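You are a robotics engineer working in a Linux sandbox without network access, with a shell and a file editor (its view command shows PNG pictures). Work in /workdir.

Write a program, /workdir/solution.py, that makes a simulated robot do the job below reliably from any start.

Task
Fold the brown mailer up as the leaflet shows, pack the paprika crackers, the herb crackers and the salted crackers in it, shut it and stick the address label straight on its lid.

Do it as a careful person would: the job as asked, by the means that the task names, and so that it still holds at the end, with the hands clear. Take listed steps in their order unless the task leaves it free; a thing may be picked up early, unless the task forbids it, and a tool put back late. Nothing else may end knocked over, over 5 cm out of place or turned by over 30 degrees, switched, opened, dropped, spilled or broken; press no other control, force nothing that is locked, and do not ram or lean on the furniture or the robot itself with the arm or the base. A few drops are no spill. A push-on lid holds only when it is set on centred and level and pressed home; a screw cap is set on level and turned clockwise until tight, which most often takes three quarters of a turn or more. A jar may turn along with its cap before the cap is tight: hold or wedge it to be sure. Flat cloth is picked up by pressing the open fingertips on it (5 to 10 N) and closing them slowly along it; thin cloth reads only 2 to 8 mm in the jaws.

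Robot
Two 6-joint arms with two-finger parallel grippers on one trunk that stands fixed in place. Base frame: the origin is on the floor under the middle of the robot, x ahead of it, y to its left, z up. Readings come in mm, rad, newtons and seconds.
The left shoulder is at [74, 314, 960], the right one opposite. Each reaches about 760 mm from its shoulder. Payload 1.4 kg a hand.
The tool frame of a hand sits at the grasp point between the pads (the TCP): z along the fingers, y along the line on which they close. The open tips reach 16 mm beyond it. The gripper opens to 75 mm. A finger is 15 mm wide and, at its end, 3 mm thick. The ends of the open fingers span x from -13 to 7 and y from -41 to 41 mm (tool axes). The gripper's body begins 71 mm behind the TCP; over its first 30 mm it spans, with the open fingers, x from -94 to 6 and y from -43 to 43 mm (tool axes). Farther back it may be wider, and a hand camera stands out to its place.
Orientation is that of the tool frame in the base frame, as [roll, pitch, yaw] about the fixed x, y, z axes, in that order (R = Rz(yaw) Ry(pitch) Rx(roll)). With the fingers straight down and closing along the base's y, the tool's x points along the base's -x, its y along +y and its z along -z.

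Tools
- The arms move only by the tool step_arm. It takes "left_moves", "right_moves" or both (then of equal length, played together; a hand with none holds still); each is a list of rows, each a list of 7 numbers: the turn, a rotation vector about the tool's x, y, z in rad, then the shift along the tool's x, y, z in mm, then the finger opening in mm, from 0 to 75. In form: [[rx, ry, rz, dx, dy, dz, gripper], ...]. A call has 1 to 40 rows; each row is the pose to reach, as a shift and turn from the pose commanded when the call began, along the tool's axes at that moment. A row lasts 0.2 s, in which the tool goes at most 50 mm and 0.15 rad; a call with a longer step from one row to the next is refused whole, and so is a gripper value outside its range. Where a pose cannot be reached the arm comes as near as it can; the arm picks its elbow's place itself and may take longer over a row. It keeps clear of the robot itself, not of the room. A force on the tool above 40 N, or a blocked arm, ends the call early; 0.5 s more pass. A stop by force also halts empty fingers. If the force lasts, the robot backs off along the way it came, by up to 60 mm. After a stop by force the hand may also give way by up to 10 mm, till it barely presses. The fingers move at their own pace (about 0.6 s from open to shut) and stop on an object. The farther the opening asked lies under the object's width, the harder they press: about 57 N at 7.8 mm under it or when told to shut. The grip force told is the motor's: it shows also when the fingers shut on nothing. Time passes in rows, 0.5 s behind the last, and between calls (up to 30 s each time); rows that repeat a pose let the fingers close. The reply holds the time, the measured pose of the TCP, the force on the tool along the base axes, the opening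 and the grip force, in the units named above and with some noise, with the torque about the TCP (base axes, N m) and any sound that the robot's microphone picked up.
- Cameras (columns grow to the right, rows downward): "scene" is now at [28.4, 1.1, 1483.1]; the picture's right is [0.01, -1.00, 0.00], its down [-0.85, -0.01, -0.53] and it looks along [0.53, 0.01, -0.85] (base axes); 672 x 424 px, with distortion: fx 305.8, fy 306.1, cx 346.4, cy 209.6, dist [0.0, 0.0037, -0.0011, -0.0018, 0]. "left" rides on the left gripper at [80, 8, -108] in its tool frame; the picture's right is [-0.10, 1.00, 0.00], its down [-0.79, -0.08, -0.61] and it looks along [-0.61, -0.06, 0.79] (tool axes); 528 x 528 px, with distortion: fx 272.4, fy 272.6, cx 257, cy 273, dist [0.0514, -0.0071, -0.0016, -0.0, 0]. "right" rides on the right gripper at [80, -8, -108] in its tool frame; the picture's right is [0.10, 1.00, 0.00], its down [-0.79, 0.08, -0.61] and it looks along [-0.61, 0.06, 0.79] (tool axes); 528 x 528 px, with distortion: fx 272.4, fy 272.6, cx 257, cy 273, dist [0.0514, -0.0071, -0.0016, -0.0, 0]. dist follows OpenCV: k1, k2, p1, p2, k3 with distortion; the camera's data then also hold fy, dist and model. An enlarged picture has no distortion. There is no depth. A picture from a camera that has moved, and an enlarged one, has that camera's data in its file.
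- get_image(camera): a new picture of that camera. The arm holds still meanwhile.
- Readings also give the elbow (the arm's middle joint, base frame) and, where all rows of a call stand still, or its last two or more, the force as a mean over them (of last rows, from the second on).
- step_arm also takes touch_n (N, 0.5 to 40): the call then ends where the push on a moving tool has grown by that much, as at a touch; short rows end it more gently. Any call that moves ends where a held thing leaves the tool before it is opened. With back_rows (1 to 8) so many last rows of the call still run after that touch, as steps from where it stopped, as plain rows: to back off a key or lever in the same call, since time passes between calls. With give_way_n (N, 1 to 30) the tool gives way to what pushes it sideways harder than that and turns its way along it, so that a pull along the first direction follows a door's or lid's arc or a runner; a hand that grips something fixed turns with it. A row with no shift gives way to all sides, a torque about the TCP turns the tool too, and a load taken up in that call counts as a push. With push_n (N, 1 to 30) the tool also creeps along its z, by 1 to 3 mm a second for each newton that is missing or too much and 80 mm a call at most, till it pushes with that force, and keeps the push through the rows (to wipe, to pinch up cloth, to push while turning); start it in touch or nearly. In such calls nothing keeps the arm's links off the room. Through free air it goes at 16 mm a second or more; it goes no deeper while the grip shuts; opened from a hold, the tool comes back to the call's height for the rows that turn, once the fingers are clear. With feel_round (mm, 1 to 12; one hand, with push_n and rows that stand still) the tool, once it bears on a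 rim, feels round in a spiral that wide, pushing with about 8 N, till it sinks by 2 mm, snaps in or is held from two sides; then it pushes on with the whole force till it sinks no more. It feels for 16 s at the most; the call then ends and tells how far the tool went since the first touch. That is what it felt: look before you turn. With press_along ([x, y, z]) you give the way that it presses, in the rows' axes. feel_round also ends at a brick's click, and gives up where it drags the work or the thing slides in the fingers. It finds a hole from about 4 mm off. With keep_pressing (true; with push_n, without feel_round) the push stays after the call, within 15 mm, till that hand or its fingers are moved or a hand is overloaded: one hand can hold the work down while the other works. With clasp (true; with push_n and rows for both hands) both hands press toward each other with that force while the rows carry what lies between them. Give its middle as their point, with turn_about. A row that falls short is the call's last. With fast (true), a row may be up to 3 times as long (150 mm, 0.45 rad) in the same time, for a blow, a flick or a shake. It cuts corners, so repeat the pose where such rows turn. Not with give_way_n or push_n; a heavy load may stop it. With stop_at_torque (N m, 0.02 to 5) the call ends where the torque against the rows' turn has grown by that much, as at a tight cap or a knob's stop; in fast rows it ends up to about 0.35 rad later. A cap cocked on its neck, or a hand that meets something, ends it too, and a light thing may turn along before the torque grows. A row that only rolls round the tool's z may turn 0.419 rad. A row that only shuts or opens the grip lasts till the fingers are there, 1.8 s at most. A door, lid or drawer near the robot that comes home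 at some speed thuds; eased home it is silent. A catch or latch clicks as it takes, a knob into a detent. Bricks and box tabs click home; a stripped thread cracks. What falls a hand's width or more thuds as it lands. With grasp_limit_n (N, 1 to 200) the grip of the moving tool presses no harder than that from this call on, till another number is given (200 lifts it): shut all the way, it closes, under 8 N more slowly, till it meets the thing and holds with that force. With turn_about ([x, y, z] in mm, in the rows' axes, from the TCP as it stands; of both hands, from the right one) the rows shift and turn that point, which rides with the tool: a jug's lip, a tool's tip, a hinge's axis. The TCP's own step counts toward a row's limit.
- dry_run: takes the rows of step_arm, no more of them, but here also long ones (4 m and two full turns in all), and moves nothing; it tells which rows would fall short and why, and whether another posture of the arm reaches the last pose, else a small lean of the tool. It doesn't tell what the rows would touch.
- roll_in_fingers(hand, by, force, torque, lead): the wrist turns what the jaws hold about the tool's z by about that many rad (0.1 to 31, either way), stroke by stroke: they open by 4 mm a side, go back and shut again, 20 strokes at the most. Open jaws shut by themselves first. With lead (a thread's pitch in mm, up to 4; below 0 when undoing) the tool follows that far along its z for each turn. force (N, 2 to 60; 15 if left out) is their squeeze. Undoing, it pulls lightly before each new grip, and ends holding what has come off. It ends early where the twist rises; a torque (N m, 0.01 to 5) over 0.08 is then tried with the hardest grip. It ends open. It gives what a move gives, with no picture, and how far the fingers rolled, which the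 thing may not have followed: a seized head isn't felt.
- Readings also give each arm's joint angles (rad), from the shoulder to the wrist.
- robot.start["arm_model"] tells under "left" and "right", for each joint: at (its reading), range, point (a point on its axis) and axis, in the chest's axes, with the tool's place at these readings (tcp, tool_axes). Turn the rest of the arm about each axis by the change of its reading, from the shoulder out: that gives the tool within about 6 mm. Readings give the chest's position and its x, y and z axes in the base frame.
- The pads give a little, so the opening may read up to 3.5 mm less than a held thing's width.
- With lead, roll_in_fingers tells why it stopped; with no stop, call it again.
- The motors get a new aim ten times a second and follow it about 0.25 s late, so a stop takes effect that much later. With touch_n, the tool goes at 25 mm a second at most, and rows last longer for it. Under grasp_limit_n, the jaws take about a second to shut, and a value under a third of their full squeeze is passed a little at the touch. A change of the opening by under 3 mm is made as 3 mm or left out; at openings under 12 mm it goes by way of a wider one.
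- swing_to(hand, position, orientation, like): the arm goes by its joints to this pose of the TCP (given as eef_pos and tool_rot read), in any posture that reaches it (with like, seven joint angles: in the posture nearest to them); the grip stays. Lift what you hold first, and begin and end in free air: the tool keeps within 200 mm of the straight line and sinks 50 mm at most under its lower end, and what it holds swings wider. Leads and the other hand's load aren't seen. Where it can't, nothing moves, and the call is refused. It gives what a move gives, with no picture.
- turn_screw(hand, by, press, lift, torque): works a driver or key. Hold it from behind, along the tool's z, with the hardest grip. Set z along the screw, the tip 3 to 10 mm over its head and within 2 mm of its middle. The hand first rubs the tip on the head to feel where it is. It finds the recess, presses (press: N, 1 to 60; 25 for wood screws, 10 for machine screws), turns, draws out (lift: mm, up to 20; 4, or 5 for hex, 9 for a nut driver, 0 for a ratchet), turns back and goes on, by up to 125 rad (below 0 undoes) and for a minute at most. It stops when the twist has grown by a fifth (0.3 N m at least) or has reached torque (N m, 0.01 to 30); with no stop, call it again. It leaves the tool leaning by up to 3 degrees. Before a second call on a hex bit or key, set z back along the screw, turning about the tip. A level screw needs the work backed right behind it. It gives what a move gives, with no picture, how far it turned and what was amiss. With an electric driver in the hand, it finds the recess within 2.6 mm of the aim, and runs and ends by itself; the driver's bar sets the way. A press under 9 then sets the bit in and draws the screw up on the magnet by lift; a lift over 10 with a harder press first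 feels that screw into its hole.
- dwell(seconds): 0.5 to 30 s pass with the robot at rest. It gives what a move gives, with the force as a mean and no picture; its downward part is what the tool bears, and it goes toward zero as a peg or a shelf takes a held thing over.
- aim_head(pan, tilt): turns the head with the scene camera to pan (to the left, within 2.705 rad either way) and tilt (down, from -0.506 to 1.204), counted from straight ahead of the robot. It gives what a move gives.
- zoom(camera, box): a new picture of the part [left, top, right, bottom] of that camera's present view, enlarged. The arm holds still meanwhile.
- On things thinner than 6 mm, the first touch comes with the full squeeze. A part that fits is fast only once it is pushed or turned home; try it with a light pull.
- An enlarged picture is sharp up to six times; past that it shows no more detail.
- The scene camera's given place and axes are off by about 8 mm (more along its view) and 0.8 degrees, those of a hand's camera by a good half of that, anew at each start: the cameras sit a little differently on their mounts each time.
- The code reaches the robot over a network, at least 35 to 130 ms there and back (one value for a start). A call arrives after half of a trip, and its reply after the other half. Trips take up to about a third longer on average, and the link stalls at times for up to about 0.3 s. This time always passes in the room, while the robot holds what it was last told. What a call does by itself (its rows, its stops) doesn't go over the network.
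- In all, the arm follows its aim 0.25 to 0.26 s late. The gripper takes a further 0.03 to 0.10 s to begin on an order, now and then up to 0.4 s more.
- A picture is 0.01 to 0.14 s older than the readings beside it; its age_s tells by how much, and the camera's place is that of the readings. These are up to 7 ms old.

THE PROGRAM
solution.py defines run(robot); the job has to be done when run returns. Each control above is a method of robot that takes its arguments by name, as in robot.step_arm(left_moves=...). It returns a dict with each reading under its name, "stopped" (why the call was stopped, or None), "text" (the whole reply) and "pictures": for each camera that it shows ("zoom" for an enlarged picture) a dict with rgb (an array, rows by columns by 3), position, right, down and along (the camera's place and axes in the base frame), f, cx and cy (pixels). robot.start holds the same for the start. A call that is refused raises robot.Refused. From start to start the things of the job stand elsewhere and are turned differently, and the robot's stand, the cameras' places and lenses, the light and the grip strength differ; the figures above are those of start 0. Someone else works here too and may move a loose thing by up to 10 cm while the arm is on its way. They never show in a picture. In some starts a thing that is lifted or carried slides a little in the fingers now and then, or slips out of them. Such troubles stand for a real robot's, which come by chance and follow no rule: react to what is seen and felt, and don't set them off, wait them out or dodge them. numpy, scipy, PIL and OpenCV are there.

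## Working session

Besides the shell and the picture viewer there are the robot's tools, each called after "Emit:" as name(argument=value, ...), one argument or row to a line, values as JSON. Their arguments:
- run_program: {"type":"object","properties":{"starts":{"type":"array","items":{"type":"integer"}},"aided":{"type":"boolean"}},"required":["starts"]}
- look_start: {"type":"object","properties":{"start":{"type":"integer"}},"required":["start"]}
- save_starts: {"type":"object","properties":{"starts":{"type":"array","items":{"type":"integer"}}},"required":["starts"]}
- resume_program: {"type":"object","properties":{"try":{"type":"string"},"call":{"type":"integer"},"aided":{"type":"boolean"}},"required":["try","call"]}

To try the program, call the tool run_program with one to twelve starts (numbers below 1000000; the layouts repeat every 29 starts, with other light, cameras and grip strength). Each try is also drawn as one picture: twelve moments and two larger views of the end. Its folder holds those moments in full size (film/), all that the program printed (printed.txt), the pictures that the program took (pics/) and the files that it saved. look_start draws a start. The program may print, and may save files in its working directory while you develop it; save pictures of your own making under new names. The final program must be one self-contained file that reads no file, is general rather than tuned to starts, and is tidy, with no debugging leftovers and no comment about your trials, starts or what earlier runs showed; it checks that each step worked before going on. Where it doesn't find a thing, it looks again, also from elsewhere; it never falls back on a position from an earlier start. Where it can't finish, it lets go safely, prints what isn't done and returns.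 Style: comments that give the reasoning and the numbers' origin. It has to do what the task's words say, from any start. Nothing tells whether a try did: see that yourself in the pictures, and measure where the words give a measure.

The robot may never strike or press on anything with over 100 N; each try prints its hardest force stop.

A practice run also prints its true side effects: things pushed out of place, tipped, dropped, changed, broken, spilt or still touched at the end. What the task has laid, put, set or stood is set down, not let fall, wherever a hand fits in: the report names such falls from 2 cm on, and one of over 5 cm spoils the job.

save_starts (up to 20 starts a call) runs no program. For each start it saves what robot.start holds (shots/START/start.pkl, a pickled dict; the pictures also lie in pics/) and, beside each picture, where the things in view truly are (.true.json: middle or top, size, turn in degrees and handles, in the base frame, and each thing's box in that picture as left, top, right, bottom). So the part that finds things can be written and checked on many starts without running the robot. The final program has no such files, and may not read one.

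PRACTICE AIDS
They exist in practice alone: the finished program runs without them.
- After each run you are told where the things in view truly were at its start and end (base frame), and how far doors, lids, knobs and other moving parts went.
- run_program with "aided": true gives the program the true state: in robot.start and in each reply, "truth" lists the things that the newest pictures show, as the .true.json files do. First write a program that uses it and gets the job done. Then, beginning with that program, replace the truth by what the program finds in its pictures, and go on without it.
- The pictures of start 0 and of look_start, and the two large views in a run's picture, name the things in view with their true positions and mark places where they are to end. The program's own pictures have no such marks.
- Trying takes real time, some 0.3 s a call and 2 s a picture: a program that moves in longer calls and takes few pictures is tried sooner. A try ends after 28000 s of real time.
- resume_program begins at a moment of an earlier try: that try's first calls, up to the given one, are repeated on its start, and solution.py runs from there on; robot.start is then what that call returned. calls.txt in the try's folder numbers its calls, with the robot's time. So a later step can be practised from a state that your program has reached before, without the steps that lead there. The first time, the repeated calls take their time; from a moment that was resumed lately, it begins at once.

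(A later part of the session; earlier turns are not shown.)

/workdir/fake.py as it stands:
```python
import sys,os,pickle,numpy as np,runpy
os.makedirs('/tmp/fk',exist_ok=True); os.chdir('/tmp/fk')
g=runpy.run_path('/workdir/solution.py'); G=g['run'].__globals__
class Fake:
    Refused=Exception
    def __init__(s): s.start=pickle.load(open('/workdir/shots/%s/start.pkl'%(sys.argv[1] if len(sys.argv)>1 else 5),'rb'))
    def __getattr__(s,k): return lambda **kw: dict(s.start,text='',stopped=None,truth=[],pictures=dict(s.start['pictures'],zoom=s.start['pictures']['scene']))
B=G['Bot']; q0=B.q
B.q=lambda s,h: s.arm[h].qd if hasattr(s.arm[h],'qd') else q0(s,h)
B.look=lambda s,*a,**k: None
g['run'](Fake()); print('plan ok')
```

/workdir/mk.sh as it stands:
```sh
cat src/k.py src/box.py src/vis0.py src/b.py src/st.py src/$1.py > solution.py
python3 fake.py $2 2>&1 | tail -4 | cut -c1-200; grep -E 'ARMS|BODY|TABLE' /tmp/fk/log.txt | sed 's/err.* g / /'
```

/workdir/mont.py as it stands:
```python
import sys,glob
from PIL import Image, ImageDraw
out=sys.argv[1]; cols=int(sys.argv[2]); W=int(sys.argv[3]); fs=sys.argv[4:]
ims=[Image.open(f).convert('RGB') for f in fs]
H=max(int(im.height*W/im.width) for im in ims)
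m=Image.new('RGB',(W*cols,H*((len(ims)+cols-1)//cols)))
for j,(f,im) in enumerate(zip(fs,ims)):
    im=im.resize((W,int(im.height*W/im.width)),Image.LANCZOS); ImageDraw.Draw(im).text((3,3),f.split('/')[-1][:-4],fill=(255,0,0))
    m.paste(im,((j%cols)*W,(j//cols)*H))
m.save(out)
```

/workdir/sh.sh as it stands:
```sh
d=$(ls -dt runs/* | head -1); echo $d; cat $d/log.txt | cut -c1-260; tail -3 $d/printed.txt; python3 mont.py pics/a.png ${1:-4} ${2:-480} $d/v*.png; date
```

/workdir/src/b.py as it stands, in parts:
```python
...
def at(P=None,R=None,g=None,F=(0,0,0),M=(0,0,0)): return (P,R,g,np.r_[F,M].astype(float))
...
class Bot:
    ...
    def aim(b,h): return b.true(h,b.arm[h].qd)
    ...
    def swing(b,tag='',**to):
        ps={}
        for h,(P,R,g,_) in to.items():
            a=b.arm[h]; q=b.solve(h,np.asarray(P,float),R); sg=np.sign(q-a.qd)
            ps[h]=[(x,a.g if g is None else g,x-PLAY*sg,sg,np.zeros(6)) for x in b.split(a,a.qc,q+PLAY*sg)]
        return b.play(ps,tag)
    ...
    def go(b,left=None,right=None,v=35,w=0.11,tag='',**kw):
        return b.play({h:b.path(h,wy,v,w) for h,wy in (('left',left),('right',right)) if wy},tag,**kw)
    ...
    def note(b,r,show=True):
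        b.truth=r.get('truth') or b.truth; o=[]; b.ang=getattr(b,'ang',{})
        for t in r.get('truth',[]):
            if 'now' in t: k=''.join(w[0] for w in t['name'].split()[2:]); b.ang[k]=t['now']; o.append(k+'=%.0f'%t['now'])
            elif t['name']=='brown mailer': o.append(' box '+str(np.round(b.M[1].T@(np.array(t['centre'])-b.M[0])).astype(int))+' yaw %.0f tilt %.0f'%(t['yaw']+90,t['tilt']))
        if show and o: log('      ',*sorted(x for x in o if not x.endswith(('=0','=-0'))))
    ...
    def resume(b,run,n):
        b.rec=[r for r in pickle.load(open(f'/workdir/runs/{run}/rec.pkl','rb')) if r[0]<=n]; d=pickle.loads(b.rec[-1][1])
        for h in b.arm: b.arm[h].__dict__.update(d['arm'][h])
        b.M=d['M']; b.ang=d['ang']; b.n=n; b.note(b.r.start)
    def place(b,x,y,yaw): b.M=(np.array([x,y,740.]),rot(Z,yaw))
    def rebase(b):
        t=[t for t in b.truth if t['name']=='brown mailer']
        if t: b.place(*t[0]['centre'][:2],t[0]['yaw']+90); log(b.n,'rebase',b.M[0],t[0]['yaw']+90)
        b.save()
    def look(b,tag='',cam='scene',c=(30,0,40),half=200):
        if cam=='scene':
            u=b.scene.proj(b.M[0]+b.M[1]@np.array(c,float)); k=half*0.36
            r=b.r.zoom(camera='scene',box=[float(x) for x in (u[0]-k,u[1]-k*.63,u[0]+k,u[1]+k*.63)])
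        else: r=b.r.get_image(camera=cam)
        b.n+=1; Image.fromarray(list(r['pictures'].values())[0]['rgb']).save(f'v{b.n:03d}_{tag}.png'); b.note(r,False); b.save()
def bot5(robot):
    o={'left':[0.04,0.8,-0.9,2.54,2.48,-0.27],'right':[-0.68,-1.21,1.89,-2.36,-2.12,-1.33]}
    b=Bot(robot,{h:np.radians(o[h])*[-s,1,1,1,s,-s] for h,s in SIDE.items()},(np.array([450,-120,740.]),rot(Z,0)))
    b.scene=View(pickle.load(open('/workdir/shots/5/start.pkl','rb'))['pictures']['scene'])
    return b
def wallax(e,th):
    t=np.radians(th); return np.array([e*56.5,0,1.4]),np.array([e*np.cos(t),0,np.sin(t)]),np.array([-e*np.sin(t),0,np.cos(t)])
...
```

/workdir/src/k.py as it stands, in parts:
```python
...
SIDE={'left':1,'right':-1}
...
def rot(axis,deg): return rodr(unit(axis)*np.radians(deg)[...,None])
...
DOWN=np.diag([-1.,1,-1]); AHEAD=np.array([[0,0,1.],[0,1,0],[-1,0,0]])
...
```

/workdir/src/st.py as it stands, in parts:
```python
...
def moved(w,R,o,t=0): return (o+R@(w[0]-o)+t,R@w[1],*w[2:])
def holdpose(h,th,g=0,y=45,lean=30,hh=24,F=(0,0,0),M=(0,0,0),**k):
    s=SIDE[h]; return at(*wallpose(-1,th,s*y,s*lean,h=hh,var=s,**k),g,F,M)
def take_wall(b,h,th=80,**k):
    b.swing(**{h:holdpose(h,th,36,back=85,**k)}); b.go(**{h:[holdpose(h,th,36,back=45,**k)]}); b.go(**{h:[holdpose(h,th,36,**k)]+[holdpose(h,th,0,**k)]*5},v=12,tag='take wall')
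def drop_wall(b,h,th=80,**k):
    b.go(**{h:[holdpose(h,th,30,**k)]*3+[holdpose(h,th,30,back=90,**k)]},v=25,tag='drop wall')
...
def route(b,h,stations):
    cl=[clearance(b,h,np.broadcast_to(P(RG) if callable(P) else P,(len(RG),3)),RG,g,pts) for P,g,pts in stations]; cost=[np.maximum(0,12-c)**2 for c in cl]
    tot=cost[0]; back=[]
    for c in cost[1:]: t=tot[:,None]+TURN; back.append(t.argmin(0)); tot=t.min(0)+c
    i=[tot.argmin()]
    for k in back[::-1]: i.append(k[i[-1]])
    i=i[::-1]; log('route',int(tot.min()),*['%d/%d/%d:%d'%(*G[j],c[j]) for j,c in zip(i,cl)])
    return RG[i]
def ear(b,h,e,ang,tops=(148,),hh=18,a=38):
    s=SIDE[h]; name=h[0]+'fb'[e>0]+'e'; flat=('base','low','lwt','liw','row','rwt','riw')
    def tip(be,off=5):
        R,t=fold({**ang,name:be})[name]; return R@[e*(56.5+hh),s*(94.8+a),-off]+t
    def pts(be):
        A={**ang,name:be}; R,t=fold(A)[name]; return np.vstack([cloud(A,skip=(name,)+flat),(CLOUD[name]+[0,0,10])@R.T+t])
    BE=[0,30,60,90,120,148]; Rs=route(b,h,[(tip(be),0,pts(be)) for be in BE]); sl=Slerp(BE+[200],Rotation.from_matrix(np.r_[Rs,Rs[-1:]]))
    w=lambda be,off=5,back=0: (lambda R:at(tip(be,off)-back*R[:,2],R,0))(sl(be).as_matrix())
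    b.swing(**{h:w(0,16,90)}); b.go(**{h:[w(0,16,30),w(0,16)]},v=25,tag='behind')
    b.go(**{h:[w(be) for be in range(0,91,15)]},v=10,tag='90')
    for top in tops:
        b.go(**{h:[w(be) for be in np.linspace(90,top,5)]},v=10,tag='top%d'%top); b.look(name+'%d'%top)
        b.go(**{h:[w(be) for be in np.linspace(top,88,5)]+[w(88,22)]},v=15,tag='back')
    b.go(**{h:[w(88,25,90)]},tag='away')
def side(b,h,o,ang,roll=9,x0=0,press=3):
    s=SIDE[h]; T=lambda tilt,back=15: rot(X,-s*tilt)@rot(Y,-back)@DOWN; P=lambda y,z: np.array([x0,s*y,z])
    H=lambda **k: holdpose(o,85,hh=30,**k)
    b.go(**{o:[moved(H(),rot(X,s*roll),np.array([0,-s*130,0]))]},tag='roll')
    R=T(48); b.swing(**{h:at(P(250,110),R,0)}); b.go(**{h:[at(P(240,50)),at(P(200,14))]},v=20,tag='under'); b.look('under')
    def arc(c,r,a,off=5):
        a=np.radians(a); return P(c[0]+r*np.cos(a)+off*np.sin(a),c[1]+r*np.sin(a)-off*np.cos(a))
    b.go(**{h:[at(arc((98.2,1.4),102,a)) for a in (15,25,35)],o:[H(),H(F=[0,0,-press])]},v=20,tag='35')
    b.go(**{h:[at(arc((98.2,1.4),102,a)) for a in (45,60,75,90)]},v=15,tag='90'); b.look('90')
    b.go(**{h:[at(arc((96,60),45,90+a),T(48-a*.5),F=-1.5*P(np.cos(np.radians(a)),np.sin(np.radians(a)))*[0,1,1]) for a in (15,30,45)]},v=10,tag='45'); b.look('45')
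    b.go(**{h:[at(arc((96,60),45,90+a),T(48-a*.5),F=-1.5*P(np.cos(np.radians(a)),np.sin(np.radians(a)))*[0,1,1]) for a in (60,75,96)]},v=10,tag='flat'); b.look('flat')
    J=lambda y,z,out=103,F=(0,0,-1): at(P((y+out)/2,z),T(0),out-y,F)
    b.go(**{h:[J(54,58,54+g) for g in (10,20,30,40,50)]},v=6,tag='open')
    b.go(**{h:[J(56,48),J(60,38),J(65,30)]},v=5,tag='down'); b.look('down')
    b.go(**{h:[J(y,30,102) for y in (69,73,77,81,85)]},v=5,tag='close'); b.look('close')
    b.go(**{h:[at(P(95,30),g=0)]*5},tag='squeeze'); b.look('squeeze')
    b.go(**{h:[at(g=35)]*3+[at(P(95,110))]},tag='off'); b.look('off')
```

View /workdir/pics/a.png

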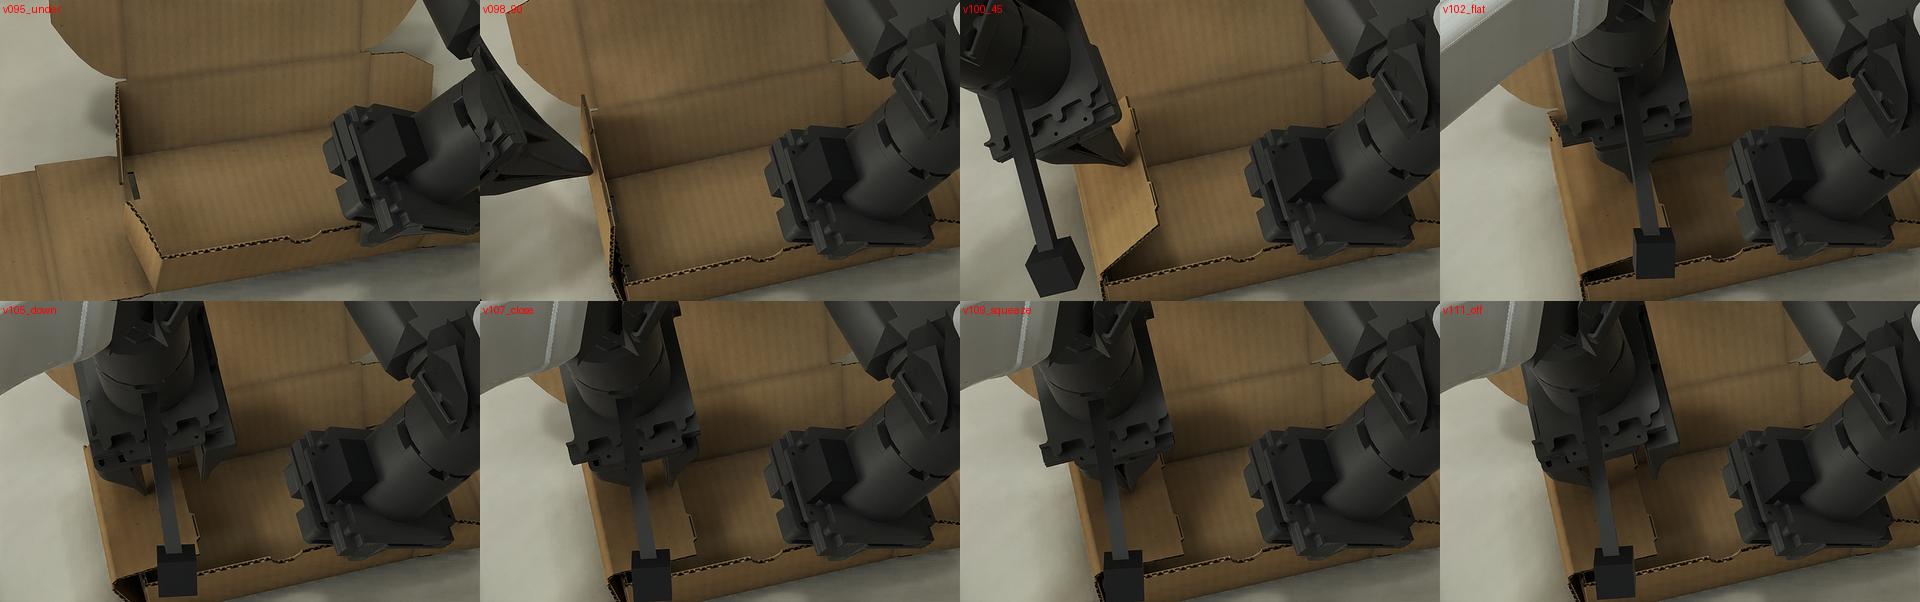

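```bash
cd /workdir && cat > src/e12.py <<'E'
def run(robot):
    b=bot5(robot); b.edge=280; b.resume('033_start5',62); b.place(435,-134,21)
    RL=rot(X,-35)@rot(Z,-90)@DOWN; H=np.array([0,185,3.])
    R=rot(Y,-35)@DOWN
    def w(th,off=5,F=0):
        o,r,n=wallax(-1,th); return at(o+48*r-off*n-30*Y,R,0,F*n)
    b.swing(left=at(H+Z*70,RL,0),right=at(w(70,15)[0]+Z*80,R,0))
    b.go(left=[at(H+Z*12)],right=[w(70,15)])
    b.go(left=[at(H,F=[0,0,-8]),at(H,F=[0,0,-12])],v=6,tag='hold')
    for top,F in ((150,2),(165,3),(178,5),(178,12)):
        b.go(right=[w(t,F=F*(t-80)/(top-80)) for t in np.linspace(80,top,8)],v=12,tag='top%d'%top)
        if F>10: b.look('top'); b.note(robot.dwell(seconds=8)); b.n+=1
        b.go(right=[w(t) for t in np.linspace(top,70,8)],v=12,tag='back')
    b.note(robot.dwell(seconds=20)); b.n+=1
    b.look('end')
E
time bash mk.sh e12
```

```text
plan ok
real	0m1.502s
user	0m1.425s
sys	0m0.220s
```

Emit:
resume_program(
  try="033_start5",
  call=62,
  aided=true,
)

```text
start 5: the program ran to its end; ended at 156 s after 15 calls; force stops 1, the hardest at 40 N; side effects: none; picture: runs/036_start5/film.png
truly, at the start (base frame, mm): brown mailer middle [450.0, -120.0, 741.0], turned -90.0 degrees; paprika crackers middle [415.0, 313.0, 753.0], turned -174.0 degrees; brown mailer inside top [454.0, -120.0, 743.0], turned -90.0 degrees; herb crackers middle [419.0, 238.0, 753.0], turned 179.0 degrees; salted crackers middle [422.0, 163.0, 753.0], turned -175.0 degrees; address label middle [442.0, -450.0, 815.0], turned -90.0 degrees; brown mailer right front ear middle [366.0, -240.0, 741.0], turned to -0.0 degrees (shut 90.0, open 0.0); brown mailer front wall middle [365.0, -120.0, 741.0], turned to 0.0 degrees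 (shut 90.0, open 0.0); brown mailer right outer wall middle [450.0, -248.0, 741.0], turned to -0.0 degrees (shut 90.0, open 0.0); brown mailer right wall top middle [450.0, -280.0, 741.0], turned to 0.0 degrees (shut 90.0, open 0.0); brown mailer right inner wall middle [450.0, -312.0, 741.0], turned to 0.0 degrees (shut 90.0, open 0.0); brown mailer left front ear middle [366.0, 0.0, 741.0], turned to -0.0 degrees (shut 90.0, open 0.0); brown mailer right back ear middle [534.0, -240.0, 741.0], turned to 0.0 degrees (shut 90.0, open 0.0); brown mailer back wall middle [536.0, -120.0, 741.0], turned to -0.0 degrees (shut 90.0, open 0.0); brown mailer left outer wall middle [450.0, 8.0, 741.0], turned to -0.0 degrees (shut 90.0, open 0.0); brown mailer left wall top middle [450.0, 40.0, 741.0], turned to 0.0 degrees (shut 90.0, open 0.0)
truly, at the end (base frame, mm): brown mailer middle [490.0, -115.0, 741.0], turned -57.0 degrees; paprika crackers middle [415.0, 313.0, 753.0], turned -175.0 degrees; brown mailer inside top [493.0, -113.0, 743.0], turned -57.0 degrees; herb crackers middle [419.0, 238.0, 753.0], turned 178.0 degrees; salted crackers middle [447.0, 159.0, 753.0], turned 176.0 degrees; address label middle [442.0, -450.0, 815.0], turned -90.0 degrees; brown mailer left inner wall middle [387.0, 47.0, 742.0], turned to 0.2 degrees (shut 90.0, open 0.0); brown mailer left wall top middle [404.0, 20.0, 742.0], turned to -0.3 degrees (shut 90.0, open 0.0); brown mailer left outer wall middle [421.0, -8.0, 742.0], turned to 0.1 degrees (shut 90.0, open 0.0); brown mailer front wall middle [438.0, -148.0, 770.0], turned to 80.2 degrees (shut 90.0, open 0.0); brown mailer left front ear middle [373.0, -47.0, 769.0], turned to -1.0 degrees (shut 90.0, open 0.0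); brown mailer left back ear middle [482.0, 22.0, 767.0], turned to 1.2 degrees (shut 90.0, open 0.0); brown mailer right front ear middle [501.0, -250.0, 768.0], turned to -5.1 degrees (shut 90.0, open 0.0); brown mailer left lid wing middle [518.0, 31.0, 846.0], turned to 0.5 degrees (shut 90.0, open 0.0); order tray middle [419.0, 238.0, 746.0], turned -178.0 degrees; brown mailer right outer wall middle [558.0, -222.0, 742.0], turned to 0.0 degrees (shut 90.0, open 0.0)
truly, parts that move: brown mailer right front ear turns from 90 (shut) to 0 (open) degrees: -0 at the start, -5.1 to -0 on the way, -5.1 at the end; brown mailer front wall turns from 90 (shut) to 0 (open) degrees: 0 at the start, 0 to 83.3 on the way, 80.2 at the end; brown mailer right outer wall turns from 90 (shut) to 0 (open) degrees: -0 at the start, -0 to 0.3 on the way, 0 at the end; brown mailer right wall top turns from 90 (shut) to 0 (open) degrees: 0 at the start, 0 to 0.6 on the way, 0.6 at the end; brown mailer right inner wall turns from 90 (shut) to 0 (open) degrees: 0 at the start, 0 to 0 on the way, 0 at the end; brown mailer left front ear turns from 90 (shut) to 0 (open) degrees: -0 at the start, -1 to -0 on the way, -1 at the end; brown mailer right back ear turns from 90 (shut) to 0 (open) degrees: 0 at the start, 0 to 0 on the way, 0 at the end; brown mailer back wall turns from 90 (shut) to 0 (open) degrees: -0 at the start, -0 to 71.7 on the way, 66.3 at the end
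```

```bash
cd /workdir && bash sh.sh 4 480
```

```text
runs/036_start5
        box [  5 -17   1] yaw 21 tilt 0 l=-1 lbe=1 lfe=-1
65 hold t=106 l err [-2.7  3.3  4.2] [1.  0.1 0.1] F [ 0  0 -1] M [-3  0  2] g 0.0 stopped in row 3 (left hand): the force on the tool passed its limit at 40 N (the readings are from after the stop); the commanded pose is now the mea
        box [0 0 2] yaw 21 tilt 0 bw=72 fw=79 lbe=1 lfe=-1 rfe=-5
66 top150 t=108 r err [-0.9 -0.5 -2.5] [-0.2  0.1 -0.2] F [-1  0  0] M [3 1 4] g 0.0
        box [51 -2  2] yaw 32 tilt 0 bw=68 fw=83 lbe=1 lfe=-1 rfe=-5
67 back t=110 r err [-1.1 -1.1  0.6] [ 0.1  0.1 -0. ] F [ 1 -1 -1] M [-1  0 -5] g 0.0
        box [51 -2  1] yaw 32 tilt 0 fw=80 lbe=1 lfe=-1 rfe=-5
68 top165 t=112 r err [-5.6  0.7 -6.5] [0.  1.4 0.1] F [-1 -1  1] M [1 0 0] g 0.0
        box [56 -2  1] yaw 32 tilt 0 bw=67 fw=82 lbe=1 lfe=-1 rfe=-5 rwt=1
69 back t=115 r err [-1.4 -0.4 -0.4] [ 0.   0.3 -0.1] F [0 0 0] M [-1  1  1] g 0.0
        box [57 -3  1] yaw 32 tilt 0 fw=80 lbe=1 lfe=-1 rfe=-5
70 top178 t=117 r err [-17.3   0.7  -5.5] [-0.1  3.5 -0.3] F [-6 -1 13] M [4 5 1] g 0.0
        box [57 -3  1] yaw 32 tilt 0 bw=66 fw=80 lbe=1 lfe=-1 rfe=-5
71 back t=120 r err [-0.5  0.2 -0.4] [-0.   0.2  0.2] F [ 1  0 -1] M [ 1  5 -2] g 0.0
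        box [57 -3  1] yaw 32 tilt 0 fw=80 lbe=1 lfe=-1 rfe=-5
72 top178 t=123 r err [-22.    1.1  -6.4] [0.1 4.5 0. ] F [-8  0 20] M [ 2  3 -2] g 0.0
        box [58 -2  1] yaw 33 tilt 0 bw=66 fw=80 lbe=1 lfe=-1 rfe=-5
        box [58 -2  1] yaw 33 tilt 0 bw=66 fw=80 lbe=1 lfe=-1 rfe=-5
75 back t=136 r err [-0.4 -0.2 -0.2] [-0.1  0.1  0.1] F [1 0 0] M [1 3 2] g 0.0
        box [58 -2  1] yaw 33 tilt 0 fw=80 lbe=1 lfe=-1 rfe=-5
        box [58 -2  1] yaw 33 tilt 0 fw=80 lbe=1 lfe=-1 rfe=-5
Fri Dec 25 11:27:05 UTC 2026
```

```bash
cd /workdir && sed -i "s/b.go(left=\[at(H,F=\[0,0,-8\]),at(H,F=\[0,0,-12\])\],v=6,tag='hold')/b.go(left=[at(H)]+[at(H,F=[0,0,-f]) for f in (2,4,6,9,12)],v=3,tag='hold')/" src/e12.py && bash mk.sh e12
```

```text
plan ok
```

Emit:
resume_program(
  try="033_start5",
  call=62,
  aided=true,
)

```text
start 5: the program ran to its end; ended at 158 s after 15 calls; force stops 0; side effects: mailer left inner is still touched; picture: runs/037_start5/film.png
truly, at the start (base frame, mm): brown mailer middle [450.0, -120.0, 741.0], turned -90.0 degrees; paprika crackers middle [415.0, 313.0, 753.0], turned -174.0 degrees; brown mailer inside top [454.0, -120.0, 743.0], turned -90.0 degrees; herb crackers middle [419.0, 238.0, 753.0], turned 179.0 degrees; salted crackers middle [422.0, 163.0, 753.0], turned -175.0 degrees; address label middle [442.0, -450.0, 815.0], turned -90.0 degrees; brown mailer right front ear middle [366.0, -240.0, 741.0], turned to -0.0 degrees (shut 90.0, open 0.0); brown mailer front wall middle [365.0, -120.0, 741.0], turned to 0.0 degrees (shut 90.0, open 0.0); brown mailer right outer wall middle [450.0, -248.0, 741.0], turned to -0.0 degrees (shut 90.0, open 0.0); brown mailer right wall top middle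 [450.0, -280.0, 741.0], turned to 0.0 degrees (shut 90.0, open 0.0); brown mailer right inner wall middle [450.0, -312.0, 741.0], turned to 0.0 degrees (shut 90.0, open 0.0); brown mailer left front ear middle [366.0, 0.0, 741.0], turned to -0.0 degrees (shut 90.0, open 0.0); brown mailer right back ear middle [534.0, -240.0, 741.0], turned to 0.0 degrees (shut 90.0, open 0.0); brown mailer back wall middle [536.0, -120.0, 741.0], turned to -0.0 degrees (shut 90.0, open 0.0); brown mailer left outer wall middle [450.0, 8.0, 741.0], turned to -0.0 degrees (shut 90.0, open 0.0); brown mailer left wall top middle [450.0, 40.0, 741.0], turned to 0.0 degrees (shut 90.0, open 0.0)
truly, at the end (base frame, mm): brown mailer middle [465.0, -121.0, 741.0], turned -60.0 degrees; paprika crackers middle [415.0, 313.0, 753.0], turned -175.0 degrees; brown mailer inside top [469.0, -119.0, 743.0], turned -60.0 degrees; herb crackers middle [419.0, 238.0, 753.0], turned 178.0 degrees; salted crackers middle [447.0, 159.0, 753.0], turned 176.0 degrees; address label middle [442.0, -450.0, 815.0], turned -90.0 degrees; brown mailer left inner wall middle [370.0, 45.0, 741.0], turned to 0.5 degrees (shut 90.0, open 0.0); brown mailer left wall top middle [386.0, 18.0, 741.0], turned to -0.4 degrees (shut 90.0, open 0.0); brown mailer left outer wall middle [402.0, -10.0, 742.0], turned to 0.0 degrees (shut 90.0, open 0.0); brown mailer front wall middle [414.0, -151.0, 770.0], turned to 84.2 degrees (shut 90.0, open 0.0); brown mailer left front ear middle [353.0, -47.0, 769.0], turned to -2.9 degrees (shut 90.0, open 0.0); brown mailer left back ear middle [463.0, 16.0, 768.0], turned to 1.2 degrees (shut 90.0, open 0.0); brown mailer right front ear middle [472.0, -255.0, 769.0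], turned to -4.7 degrees (shut 90.0, open 0.0); brown mailer left lid wing middle [496.0, 22.0, 848.0], turned to 0.5 degrees (shut 90.0, open 0.0); brown mailer right outer wall middle [529.0, -231.0, 742.0], turned to 0.1 degrees (shut 90.0, open 0.0); brown mailer back wall middle [523.0, -88.0, 769.0], turned to 68.9 degrees (shut 90.0, open 0.0)
truly, parts that move: brown mailer right front ear turns from 90 (shut) to 0 (open) degrees: -0 at the start, -14.5 to -0 on the way, -4.7 at the end; brown mailer front wall turns from 90 (shut) to 0 (open) degrees: 0 at the start, 0 to 142.9 on the way, 84.2 at the end; brown mailer right outer wall turns from 90 (shut) to 0 (open) degrees: -0 at the start, -0 to 0.3 on the way, 0.1 at the end; brown mailer right wall top turns from 90 (shut) to 0 (open) degrees: 0 at the start, 0 to 0.6 on the way, 0.6 at the end; brown mailer right inner wall turns from 90 (shut) to 0 (open) degrees: 0 at the start, 0 to 0 on the way, 0 at the end; brown mailer left front ear turns from 90 (shut) to 0 (open) degrees: -0 at the start, -14.2 to -0 on the way, -2.9 at the end; brown mailer right back ear turns from 90 (shut) to 0 (open) degrees: 0 at the start, -1 to 0 on the way, -1 at the end; brown mailer back wall turns from 90 (shut) to 0 (open) degrees: -0 at the start, -0 to 71.7 on the way, 68.9 at the end
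```

```bash
cd /workdir && bash sh.sh 4 480
```

```text
runs/037_start5
        box [  5 -17   1] yaw 21 tilt 0 l=-1 lbe=1 lfe=-1
65 hold t=107 l err [-1.8  0.7 -0.8] [ 0.4 -0.  -0.2] F [-1 -1 12] M [-6  2  2] g 0.0
        box [0 0 2] yaw 21 tilt 0 bw=72 fw=79 lbe=1 lfe=-1 rfe=-5
66 top150 t=110 r err [-4.9  0.3 -0.8] [-0.2  1.1  0. ] F [-4  1  6] M [ 0 -1  1] g 0.0
        box [4 0 1] yaw 22 tilt 0 bw=70 fw=138 lbe=1 lfe=-4 rbe=-1 rfe=-6
67 back t=112 r err [-2.1 -0.6 -0.2] [-0.2  0.6  0.2] F [ 0  1 -1] M [ 2  2 -3] g 0.0
        box [4 0 2] yaw 22 tilt 0 bw=70 fw=80 lbe=1 lfe=-3 rfe=-5
68 top165 t=114 r err [-19.    0.3 -13.9] [-0.2  4.4 -0.1] F [-3 -1  2] M [ 2 -4  4] g 0.0
        box [28  1  2] yaw 29 tilt 0 bw=69 fw=101 lbe=1 lfe=-3 rfe=-5
69 back t=116 r err [-2.9  0.7 -0.6] [-0.1  0.7  0.1] F [1 0 0] M [0 0 2] g 0.0
        box [31  1  1] yaw 29 tilt 0 bw=69 fw=80 lbe=1 lfe=-3 rfe=-5
70 top178 t=118 r err [-20.2   1.2  -5.8] [-0.1  4.5  0. ] F [-9  0 15] M [ 5 -1  4] g 0.0
        box [32  2  2] yaw 30 tilt 0 bw=69 fw=99 lbe=1 lfe=-3 rfe=-5
71 back t=122 r err [-1.4  0.9 -1.4] [-0.1  0.9 -0.1] F [1 0 0] M [-1  4  2] g 0.0
        box [33  1  2] yaw 30 tilt 0 bw=69 fw=80 lbe=1 lfe=-3 rfe=-5
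72 top178 t=124 r err [4.4 4.5 7.2] [ 0.4 -0.9  0.3] F [-5  0 18] M [  3 -23   2] g 0.0
        box [33  1  1] yaw 30 tilt 0 bw=69 fw=141 lbe=1 lfe=-6 rfe=-7 rwt=1
        box [33  1  1] yaw 30 tilt 0 bw=69 fw=143 lbe=1 lfe=-14 rfe=-14 rwt=1
75 back t=137 r err [-1.7  0.4 -0.4] [-0.2  0.6  0.3] F [0 0 0] M [ 0  1 -5] g 0.0
        box [33  1  2] yaw 30 tilt 0 bw=69 fw=84 lbe=1 lfe=-3 rfe=-5
        box [33  1  1] yaw 30 tilt 0 bw=69 fw=84 lbe=1 lfe=-3 rfe=-5
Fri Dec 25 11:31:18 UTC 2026
```

```bash
cd /workdir && cat > src/e13.py <<'E'
def run(robot):
    b=bot5(robot); b.edge=280; b.resume('033_start5',57)
    P,R=b.aim('left'); o=np.array([56.5+5,0,1.4]); top=at(P,R,0)
    w=lambda th,g=0: (*moved(top,rot(Y,135-th),o)[:2],g,np.zeros(6))
    def wait(t): b.note(robot.dwell(seconds=t)); b.n+=1
    for n in (1,1,2):
        for i in range(n): wait(30 if n>1 or b.n>58 else 10)
        b.go(left=[w(t) for t in (120,105,95)],tag='back'); b.go(left=[w(t,45) for t in (95,95,90,85,80,75)],w=.05,tag='open'); b.look('o'); wait(1); wait(10)
        b.go(left=[w(80,0)]*4+[w(t) for t in (95,110,125,135)],tag='top')
E
bash mk.sh e13
```

```text
plan ok
```

Emit:
resume_program(
  try="033_start5",
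  call=57,
  aided=true,
)

```text
start 5: the program ran to its end; ended at 260 s after 22 calls; force stops 0; side effects: mailer left back ear is still touched; picture: runs/038_start5/film.png
truly, at the start (base frame, mm): brown mailer middle [450.0, -120.0, 741.0], turned -90.0 degrees; paprika crackers middle [415.0, 313.0, 753.0], turned -174.0 degrees; brown mailer inside top [454.0, -120.0, 743.0], turned -90.0 degrees; herb crackers middle [419.0, 238.0, 753.0], turned 179.0 degrees; salted crackers middle [422.0, 163.0, 753.0], turned -175.0 degrees; address label middle [442.0, -450.0, 815.0], turned -90.0 degrees; brown mailer right front ear middle [366.0, -240.0, 741.0], turned to -0.0 degrees (shut 90.0, open 0.0); brown mailer front wall middle [365.0, -120.0, 741.0], turned to 0.0 degrees (shut 90.0, open 0.0); brown mailer right outer wall middle [450.0, -248.0, 741.0], turned to -0.0 degrees (shut 90.0, open 0.0); brown mailer right wall top middle [450.0, -280.0, 741.0], turned to 0.0 degrees (shut 90.0, open 0.0); brown mailer right inner wall middle [450.0, -312.0, 741.0], turned to 0.0 degrees (shut 90.0, open 0.0); brown mailer left front ear middle [366.0, 0.0, 741.0], turned to -0.0 degrees (shut 90.0, open 0.0); brown mailer right back ear middle [534.0, -240.0, 741.0], turned to 0.0 degrees (shut 90.0, open 0.0); brown mailer back wall middle [536.0, -120.0, 741.0], turned to -0.0 degrees (shut 90.0, open 0.0); brown mailer left outer wall middle [450.0, 8.0, 741.0], turned to -0.0 degrees (shut 90.0, open 0.0); brown mailer left wall top middle [450.0, 40.0, 741.0], turned to 0.0 degrees (shut 90.0, open 0.0)
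truly, at the end (base frame, mm): brown mailer middle [439.0, -139.0, 741.0], turned -73.0 degrees; brown mailer inside top [443.0, -138.0, 743.0], turned -73.0 degrees; salted crackers middle [448.0, 159.0, 753.0], turned 176.0 degrees; address label middle [442.0, -450.0, 815.0], turned -90.0 degrees; brown mailer left back ear middle [441.0, -13.0, 762.0], turned to -2.5 degrees (shut 90.0, open 0.0); brown mailer left outer wall middle [403.0, -17.0, 742.0], turned to 0.4 degrees (shut 90.0, open 0.0); brown mailer left wall top middle [393.0, 14.0, 742.0], turned to -0.0 degrees (shut 90.0, open 0.0); brown mailer left lid wing middle [386.0, -42.0, 823.0], turned to 0.0 degrees (shut 90.0, open 0.0); brown mailer left inner wall middle [384.0, 45.0, 742.0], turned to 0.0 degrees (shut 90.0, open 0.0); brown mailer left front ear middle [345.0, -42.0, 769.0], turned to -1.1 degrees (shut 90.0, open 0.0); brown mailer back wall middle [474.0, -128.0, 762.0], turned to 134.4 degrees (shut 90.0, open 0.0); brown mailer lid middle [418.0, -145.0, 823.0], turned to -0.5 degrees (shut 90.0, open 0.0); brown mailer front wall middle [380.0, -157.0, 770.0], turned to 79.1 degrees (shut 90.0, open 0.0); label feeder middle [485.0, -450.0, 777.0], turned -90.0 degrees; brown mailer tuck flap middle [365.0, -161.0, 880.0], turned to 0.0 degrees (shut 90.0, open 0.0); order tray middle [419.0, 238.0, 746.0], turned -178.0 degrees
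truly, parts that move: brown mailer right front ear turns from 90 (shut) to 0 (open) degrees: -0 at the start, -5.1 to -0 on the way, -5.1 at the end; brown mailer front wall turns from 90 (shut) to 0 (open) degrees: 0 at the start, 0 to 86.9 on the way, 79.1 at the end; brown mailer right outer wall turns from 90 (shut) to 0 (open) degrees: -0 at the start, -0 to 2 on the way, 0.8 at the end; brown mailer right wall top turns from 90 (shut) to 0 (open) degrees: 0 at the start, 0 to 0.6 on the way, 0.6 at the end; brown mailer right inner wall turns from 90 (shut) to 0 (open) degrees: 0 at the start, 0 to 0.4 on the way, 0.4 at the end; brown mailer left front ear turns from 90 (shut) to 0 (open) degrees: -0 at the start, -1.1 to -0 on the way, -1.1 at the end; brown mailer right back ear turns from 90 (shut) to 0 (open) degrees: 0 at the start, 0 to 1.2 on the way, 1.2 at the end; brown mailer back wall turns from 90 (shut) to 0 (open) degrees: -0 at the start, -0 to 135 on the way, 134.4 at the end
```

```bash
cd /workdir && bash sh.sh 4 480
```

```text
runs/038_start5
        box [  5 -16   1] yaw 17 tilt 0 bw=135 fw=80 l=-1 lbe=-3 lfe=-1 llw=-10
        box [  5 -16   1] yaw 17 tilt 0 bw=135 fw=80 l=-1 lbe=-3 lfe=-1 llw=-10
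59 back t=107 l err [ 4.3 -5.9 11.4] [-1.8 -1.   0.2] F [-1 -1  1] M [1 2 3] g 2.0
        box [  2 -12   2] yaw 17 tilt 0 bw=96 fw=79 l=-1 lbe=-2 lfe=-1
60 open t=110 l err [ 3.2 -4.2 13.6] [-0.3  0.1  0.9] F [-2  2  5] M [ 84 -17  28] g 45.5
        box [  2 -13   1] yaw 18 tilt 0 bw=77 fw=79 l=-1 lbe=-1 lfe=-1
        box [  2 -13   1] yaw 18 tilt 0 bw=77 fw=79 l=-1 lbe=-1 lfe=-1
        box [  2 -13   1] yaw 18 tilt 0 bw=77 fw=79 l=-1 lbe=-1 lfe=-1
64 top t=126 l err [-1.7 -9.  11.8] [-2.6 -0.2 -1.1] F [-1  0  2] M [-10   9 -10] g 2.0
        box [  7 -18   1] yaw 16 tilt 0 bw=135 fw=79 l=-1 lbe=-2 lfe=-1
        box [  7 -18   1] yaw 17 tilt 0 bw=135 fw=79 l=-1 lbe=-2 lfe=-1
66 back t=159 l err [ 7.7 -9.1 14.3] [-2.5 -2.2 -0. ] F [0 2 3] M [ 1 -4  4] g 2.0
        box [  5 -16   4] yaw 15 tilt 1 bw=97 fw=79 l=-1 lbe=-1 lfe=-1 low=1
67 open t=162 l err [ 7.5 -7.3 16.5] [-1.5 -1.3  0.7] F [0 0 6] M [ 90 -19  -3] g 45.1
        box [  5 -16   1] yaw 15 tilt 0 bw=78 fw=79 l=-1 lbe=-1 lfe=-1 low=1
        box [  5 -16   1] yaw 15 tilt 0 bw=78 fw=79 l=-1 lbe=-1 lfe=-1 low=1
        box [  5 -16   1] yaw 15 tilt 0 bw=78 fw=79 l=-1 lbe=-1 lfe=-1 low=1
71 top t=178 l err [-1.  -9.7 13.7] [-2.8 -0.2 -1.4] F [-1  0  1] M [-7  9 -6] g 1.8
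        box [ 12 -20   1] yaw 18 tilt 0 bw=135 fw=79 lbe=-3 lfe=-1
        box [ 12 -20   1] yaw 18 tilt 0 bw=135 fw=79 lbe=-3 lfe=-1
        box [ 12 -20   1] yaw 18 tilt 0 bw=135 fw=79 lbe=-3 lfe=-1
74 back t=241 l err [ 9.7 -9.8 17. ] [-2.9 -2.6 -0.1] F [0 0 2] M [-5 -3  3] g 1.8
        box [ 10 -19   2] yaw 17 tilt 1 bw=97 fw=79 lbe=-2 lfe=-1 low=1
75 open t=244 l err [ 6.3 -5.4 14.2] [-0.8 -0.8  1.1] F [-2  1  5] M [ 82 -15  15] g 45.2
        box [  9 -18   1] yaw 17 tilt 0 bw=78 fw=79 lfe=-1 low=1
        box [  9 -18   1] yaw 17 tilt 0 bw=78 fw=79 lfe=-1 low=1
        box [  9 -18   1] yaw 17 tilt 0 bw=78 fw=79 lfe=-1 low=1
79 top t=260 l err [-1.9 -9.6 12.1] [-2.6 -0.1 -1.3] F [ 0 -1  2] M [-9 10 -6] g 1.8
        box [  7 -23   1] yaw 17 tilt 0 bw=134 fw=79 lbe=-2 lfe=-1
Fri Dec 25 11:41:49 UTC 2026
```

```bash
cd /workdir && python3 - <<'E'
s=open('src/st.py').read()
i=s.index('def side(')
s=s[:i]+'''def arc(s,c,r,a,off=3,x=0):
    a=np.radians(a); return np.array([x,s*(c[0]+r*np.cos(a)+off*np.sin(a)),c[1]+r*np.sin(a)-off*np.cos(a)])
def lift_flap(b,h,o,H,roll=9,piv=130):
    s=SIDE[h]; R=rot(X,-s*48)@rot(Y,-15)@DOWN; P=lambda y,z: np.array([0,s*y,z]); A=lambda a,off=5: at(arc(s,(98.2,1.4),102,a,off))
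    b.go(**{o:[moved(H(),rot(X,s*roll),np.array([0,-s*piv,0]))]},tag='roll')
    b.swing(**{h:at(P(250,110),R,0)}); b.go(**{h:[at(P(240,50)),at(P(200,14))]},v=20,tag='under')
    b.go(**{h:[A(a) for a in (15,25,35)],o:[H(),H(F=[0,0,-3])]},v=20,tag='35')
    b.go(**{h:[A(a) for a in (45,60,75,92)]},v=15,tag='90')
    b.go(**{h:[A(a) for a in (75,60,45,35)]+[at(P(230,90))]},v=25,tag='back')
def bars(b,h,F=10):
    s=SIDE[h]; R=rot(X,-s*48)@rot(Z,-s*90)@DOWN; W=lambda z,g,f=0: at([0,s*74,z],R,g,[0,0,-f])
    b.swing(**{h:W(120,44)}); b.go(**{h:[W(70,44)]}); b.go(**{h:[W(62,44),W(57,40,2),W(53,34,3),W(49,27,4),W(46,21,6),W(44,15,F),W(44,15,F)]},v=3,tag='bars'); b.look('bars')
def roll_over(b,h):
    s=SIDE[h]; P=lambda y,z: np.array([0,s*y,z])
    def J(p,tilt,g=56,F=(0,0,0)):
        R=rot(X,-s*tilt)@rot(Y,-15)@DOWN; return at(p+R[:,1]*s*g/2,R,g,F)
    A=lambda a,tilt,off=3: J(arc(s,(98.2,1.4),102,a,off),tilt)
    b.swing(**{h:J(P(230,130),35)}); b.go(**{h:[J(P(225,75),35),A(38,35)]},v=25)
    b.go(**{h:[A(a,35) for a in (50,62,75,90)]},v=15,tag='90')
    B=lambda a,tilt: J(arc(s,(96,60),45,90+a),tilt,F=-2*P(np.cos(np.radians(a)),np.sin(np.radians(a))))
    b.go(**{h:[B(a,35-a*.25) for a in (15,30,45,60)]},v=10,tag='60')
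    b.go(**{h:[B(a,35-a*.25) for a in (75,90,100)]},v=8,tag='flat'); b.look('flat')
    K=lambda y,z,tilt,out=102: J(P(y,z),tilt,(out-y)/np.cos(np.radians(tilt)),(0,0,-2))
    b.go(**{h:[K(54,46,8,106),K(59,38,5,104),K(65,30,2)]},v=5,tag='down'); b.look('down')
    b.go(**{h:[K(y,30,0) for y in (69,73,77,81,85)]},v=5,tag='close'); b.look('close')
    b.go(**{h:[at(P(95,30),g=0)]*5},tag='squeeze'); b.look('squeeze')
    b.go(**{h:[at(g=35)]*3+[at(P(95,75))]},tag='off'); b.look('off')
'''
open('src/st.py','w').write(s)
E
cat > src/e11.py <<'E'
def run(robot):
    b=bot5(robot); b.edge=280; b.resume('034_start5',91)
    lift_flap(b,'left','right',lambda **k: holdpose('right',85,hh=30,**k))
    drop_wall(b,'right',85,hh=30); b.swing(right=at([-60,-230,170],DOWN,0))
    take_wall(b,'left',hh=30,y=30,lean=20); b.go(left=[holdpose('left',85,hh=30,y=30,lean=20,F=[0,0,-3])])
    ang=dict(fw=85,bw=65,lbe=80,lfe=80,low=50)
    ear(b,'right',1,ang); ang['rbe']=80
    ear(b,'right',-1,ang)
    drop_wall(b,'left',85,hh=30,y=30,lean=20); b.swing(left=at([-40,230,170],DOWN,0)); b.look('ready'); b.rebase()
    bars(b,'right'); b.rebase()
    roll_over(b,'left')
E
time bash mk.sh e11; grep route /tmp/fk/log.txt
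```

```text
  File "/workdir/solution.py", line 146, in solve
    if sl<0.01: raise RuntimeError(f'unreachable {h} {P} {np.degrees(q)}')
                ^^^^^^^^^^^^^^^^^^^^^^^^^^^^^^^^^^^^^^^^^^^^^^^^^^^^^^^^^^
RuntimeError: unreachable right [  89.7 -195.5   74.6] [-17.5  87.2 -76.2 103.9  38.8  13.6]
route 140 -80/45/-40:1 -80/45/-40:8 -100/45/-40:9 -100/45/-20:10 -120/45/-20:11 -140/45/-20:12
real	0m4.749s
user	0m2.767s
sys	0m0.522s
```

```bash
cd /workdir && sed -i "s/take_wall(b,'left',hh=30,y=30,lean=20); b.go(left=\[holdpose/take_wall(b,'left',hh=30,y=30,lean=20); b.place(385,-110,0); b.go(left=[holdpose('left',85,hh=30,y=30,lean=20),holdpose/" src/e11.py && time bash mk.sh e11; grep route /tmp/fk/log.txt
```

```text
  File "/workdir/solution.py", line 146, in solve
    if sl<0.01: raise RuntimeError(f'unreachable {h} {P} {np.degrees(q)}')
                ^^^^^^^^^^^^^^^^^^^^^^^^^^^^^^^^^^^^^^^^^^^^^^^^^^^^^^^^^^
RuntimeError: unreachable right [ 110.4 -187.9   74.6] [-16.7  86.9 -76.2 115.3  29.   93.7]
route 94 -60/45/-120:4 -80/45/-120:10 -80/35/-100:9 -80/35/-100:8 -80/35/-100:10 -100/45/-100:10
real	0m4.453s
user	0m2.727s
sys	0m0.420s
```

```bash
cd /workdir && python3 - <<'E'
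s=open('src/st.py').read()
i=s.index("    BE=[0,30,60,90,120,148]"); j=s.index('def arc(')
s=s[:i]+'''    BE=[0,25,50,75,100,120,140,155,130,100]
    st=[(tip(0,14)+[0,s*45,60],0,pts(0)),(tip(0,14),0,pts(0))]+[(tip(be),0,pts(be)) for be in BE]+[(tip(85,18),0,pts(80)),(tip(85,18)+[0,s*45,60],0,pts(80))]
    W=[at(x[0],R,0) for x,R in zip(st,route(b,h,st))]
    b.swing(**{h:W[0]}); b.go(**{h:W[1:2]},v=25); b.go(**{h:W[2:10]},v=12,tag='top'); b.go(**{h:W[10:]},v=20,tag='away')
'''+s[j:]
open('src/st.py','w').write(s)
E
time bash mk.sh e11; grep route /tmp/fk/log.txt
```

```text
plan ok
route 128 -80/35/-20:42 -80/45/-20:11 -80/45/-20:3 -80/45/-20:8 -80/45/-20:9 -100/45/-20:9 -120/55/-20:11 -120/55/-20:12 -140/55/-40:10 -140/55/-40:11 -140/55/-40:10 -140/55/-40:10 -140/55/-40:14 -140/55/-40:49
route 20 -120/55/80:51 -120/55/80:12 -120/55/80:11 -120/55/80:10 -120/55/80:11 -100/55/80:10 -80/55/80:11 -80/55/80:11 -80/55/80:12 -80/55/80:10 -80/55/80:12 -80/55/80:11 -80/55/80:17 -80/55/80:57
real	0m10.402s
user	0m8.404s
sys	0m1.061s
```

Emit:
resume_program(
  try="034_start5",
  call=91,
  aided=true,
)

```text
start 5: the program ran to its end; ended at 238 s after 41 calls; force stops 0; side effects: mailer left inner is still touched; picture: runs/039_start5/film.png
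truly, at the start (base frame, mm): brown mailer middle [450.0, -120.0, 741.0], turned -90.0 degrees; paprika crackers middle [415.0, 313.0, 753.0], turned -174.0 degrees; brown mailer inside top [454.0, -120.0, 743.0], turned -90.0 degrees; herb crackers middle [419.0, 238.0, 753.0], turned 179.0 degrees; salted crackers middle [422.0, 163.0, 753.0], turned -175.0 degrees; address label middle [442.0, -450.0, 815.0], turned -90.0 degrees; brown mailer right front ear middle [366.0, -240.0, 741.0], turned to -0.0 degrees (shut 90.0, open 0.0); brown mailer front wall middle [365.0, -120.0, 741.0], turned to 0.0 degrees (shut 90.0, open 0.0); brown mailer right outer wall middle [450.0, -248.0, 741.0], turned to -0.0 degrees (shut 90.0, open 0.0); brown mailer right wall top middle [450.0, -280.0, 741.0], turned to 0.0 degrees (shut 90.0, open 0.0); brown mailer right inner wall middle [450.0, -312.0, 741.0], turned to 0.0 degrees (shut 90.0, open 0.0); brown mailer left front ear middle [366.0, 0.0, 741.0], turned to -0.0 degrees (shut 90.0, open 0.0); brown mailer right back ear middle [534.0, -240.0, 741.0], turned to 0.0 degrees (shut 90.0, open 0.0); brown mailer back wall middle [536.0, -120.0, 741.0], turned to -0.0 degrees (shut 90.0, open 0.0); brown mailer left outer wall middle [450.0, 8.0, 741.0], turned to -0.0 degrees (shut 90.0, open 0.0); brown mailer left wall top middle [450.0, 40.0, 741.0], turned to 0.0 degrees (shut 90.0, open 0.0)
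truly, at the end (base frame, mm): brown mailer middle [406.0, -172.0, 741.0], turned -84.0 degrees; brown mailer inside top [410.0, -171.0, 743.0], turned -84.0 degrees; salted crackers middle [465.0, 153.0, 753.0], turned 175.0 degrees; address label middle [442.0, -450.0, 815.0], turned -90.0 degrees; brown mailer left inner wall middle [397.0, -88.0, 828.0], turned to 11.9 degrees (shut 90.0, open 0.0); brown mailer left wall top middle [395.0, -69.0, 802.0], turned to 31.6 degrees (shut 90.0, open 0.0); brown mailer right outer wall middle [420.0, -298.0, 742.0], turned to 0.2 degrees (shut 90.0, open 0.0); brown mailer right front ear middle [353.0, -298.0, 767.0], turned to 1.1 degrees (shut 90.0, open 0.0); brown mailer left outer wall middle [395.0, -71.0, 771.0], turned to 84.1 degrees (shut 90.0, open 0.0); brown mailer left back ear middle [447.0, -70.0, 778.0], turned to 85.9 degrees (shut 90.0, open 0.0); brown mailer left front ear middle [352.0, -81.0, 776.0], turned to 86.9 degrees (shut 90.0, open 0.0); brown mailer right wall top middle [424.0, -330.0, 742.0], turned to 0.8 degrees (shut 90.0, open 0.0); brown mailer front wall middle [340.0, -179.0, 768.0], turned to 68.1 degrees (shut 90.0, open 0.0); brown mailer right back ear middle [492.0, -283.0, 764.0], turned to -1.3 degrees (shut 90.0, open 0.0); brown mailer left lid wing middle [515.0, -51.0, 836.0], turned to 0.5 degrees (shut 90.0, open 0.0); brown mailer right inner wall middle [427.0, -362.0, 743.0], turned to 0.8 degrees (shut 90.0, open 0.0)
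truly, parts that move: brown mailer right front ear turns from 90 (shut) to 0 (open) degrees: -0 at the start, -5 to 1.2 on the way, 1.1 at the end; brown mailer front wall turns from 90 (shut) to 0 (open) degrees: 0 at the start, 0 to 85.1 on the way, 68.1 at the end; brown mailer right outer wall turns from 90 (shut) to 0 (open) degrees: -0 at the start, -0 to 2.3 on the way, 0.2 at the end; brown mailer right wall top turns from 90 (shut) to 0 (open) degrees: 0 at the start, 0 to 3.1 on the way, 0.8 at the end; brown mailer right inner wall turns from 90 (shut) to 0 (open) degrees: 0 at the start, 0 to 2.4 on the way, 0.8 at the end; brown mailer left front ear turns from 90 (shut) to 0 (open) degrees: -0 at the start, -0 to 138.8 on the way, 86.9 at the end; brown mailer right back ear turns from 90 (shut) to 0 (open) degrees: 0 at the start, -2.1 to 0 on the way, -1.3 at the end; brown mailer back wall turns from 90 (shut) to 0 (open) degrees: -0 at the start, -0 to 61.9 on the way, 48.1 at the end
```

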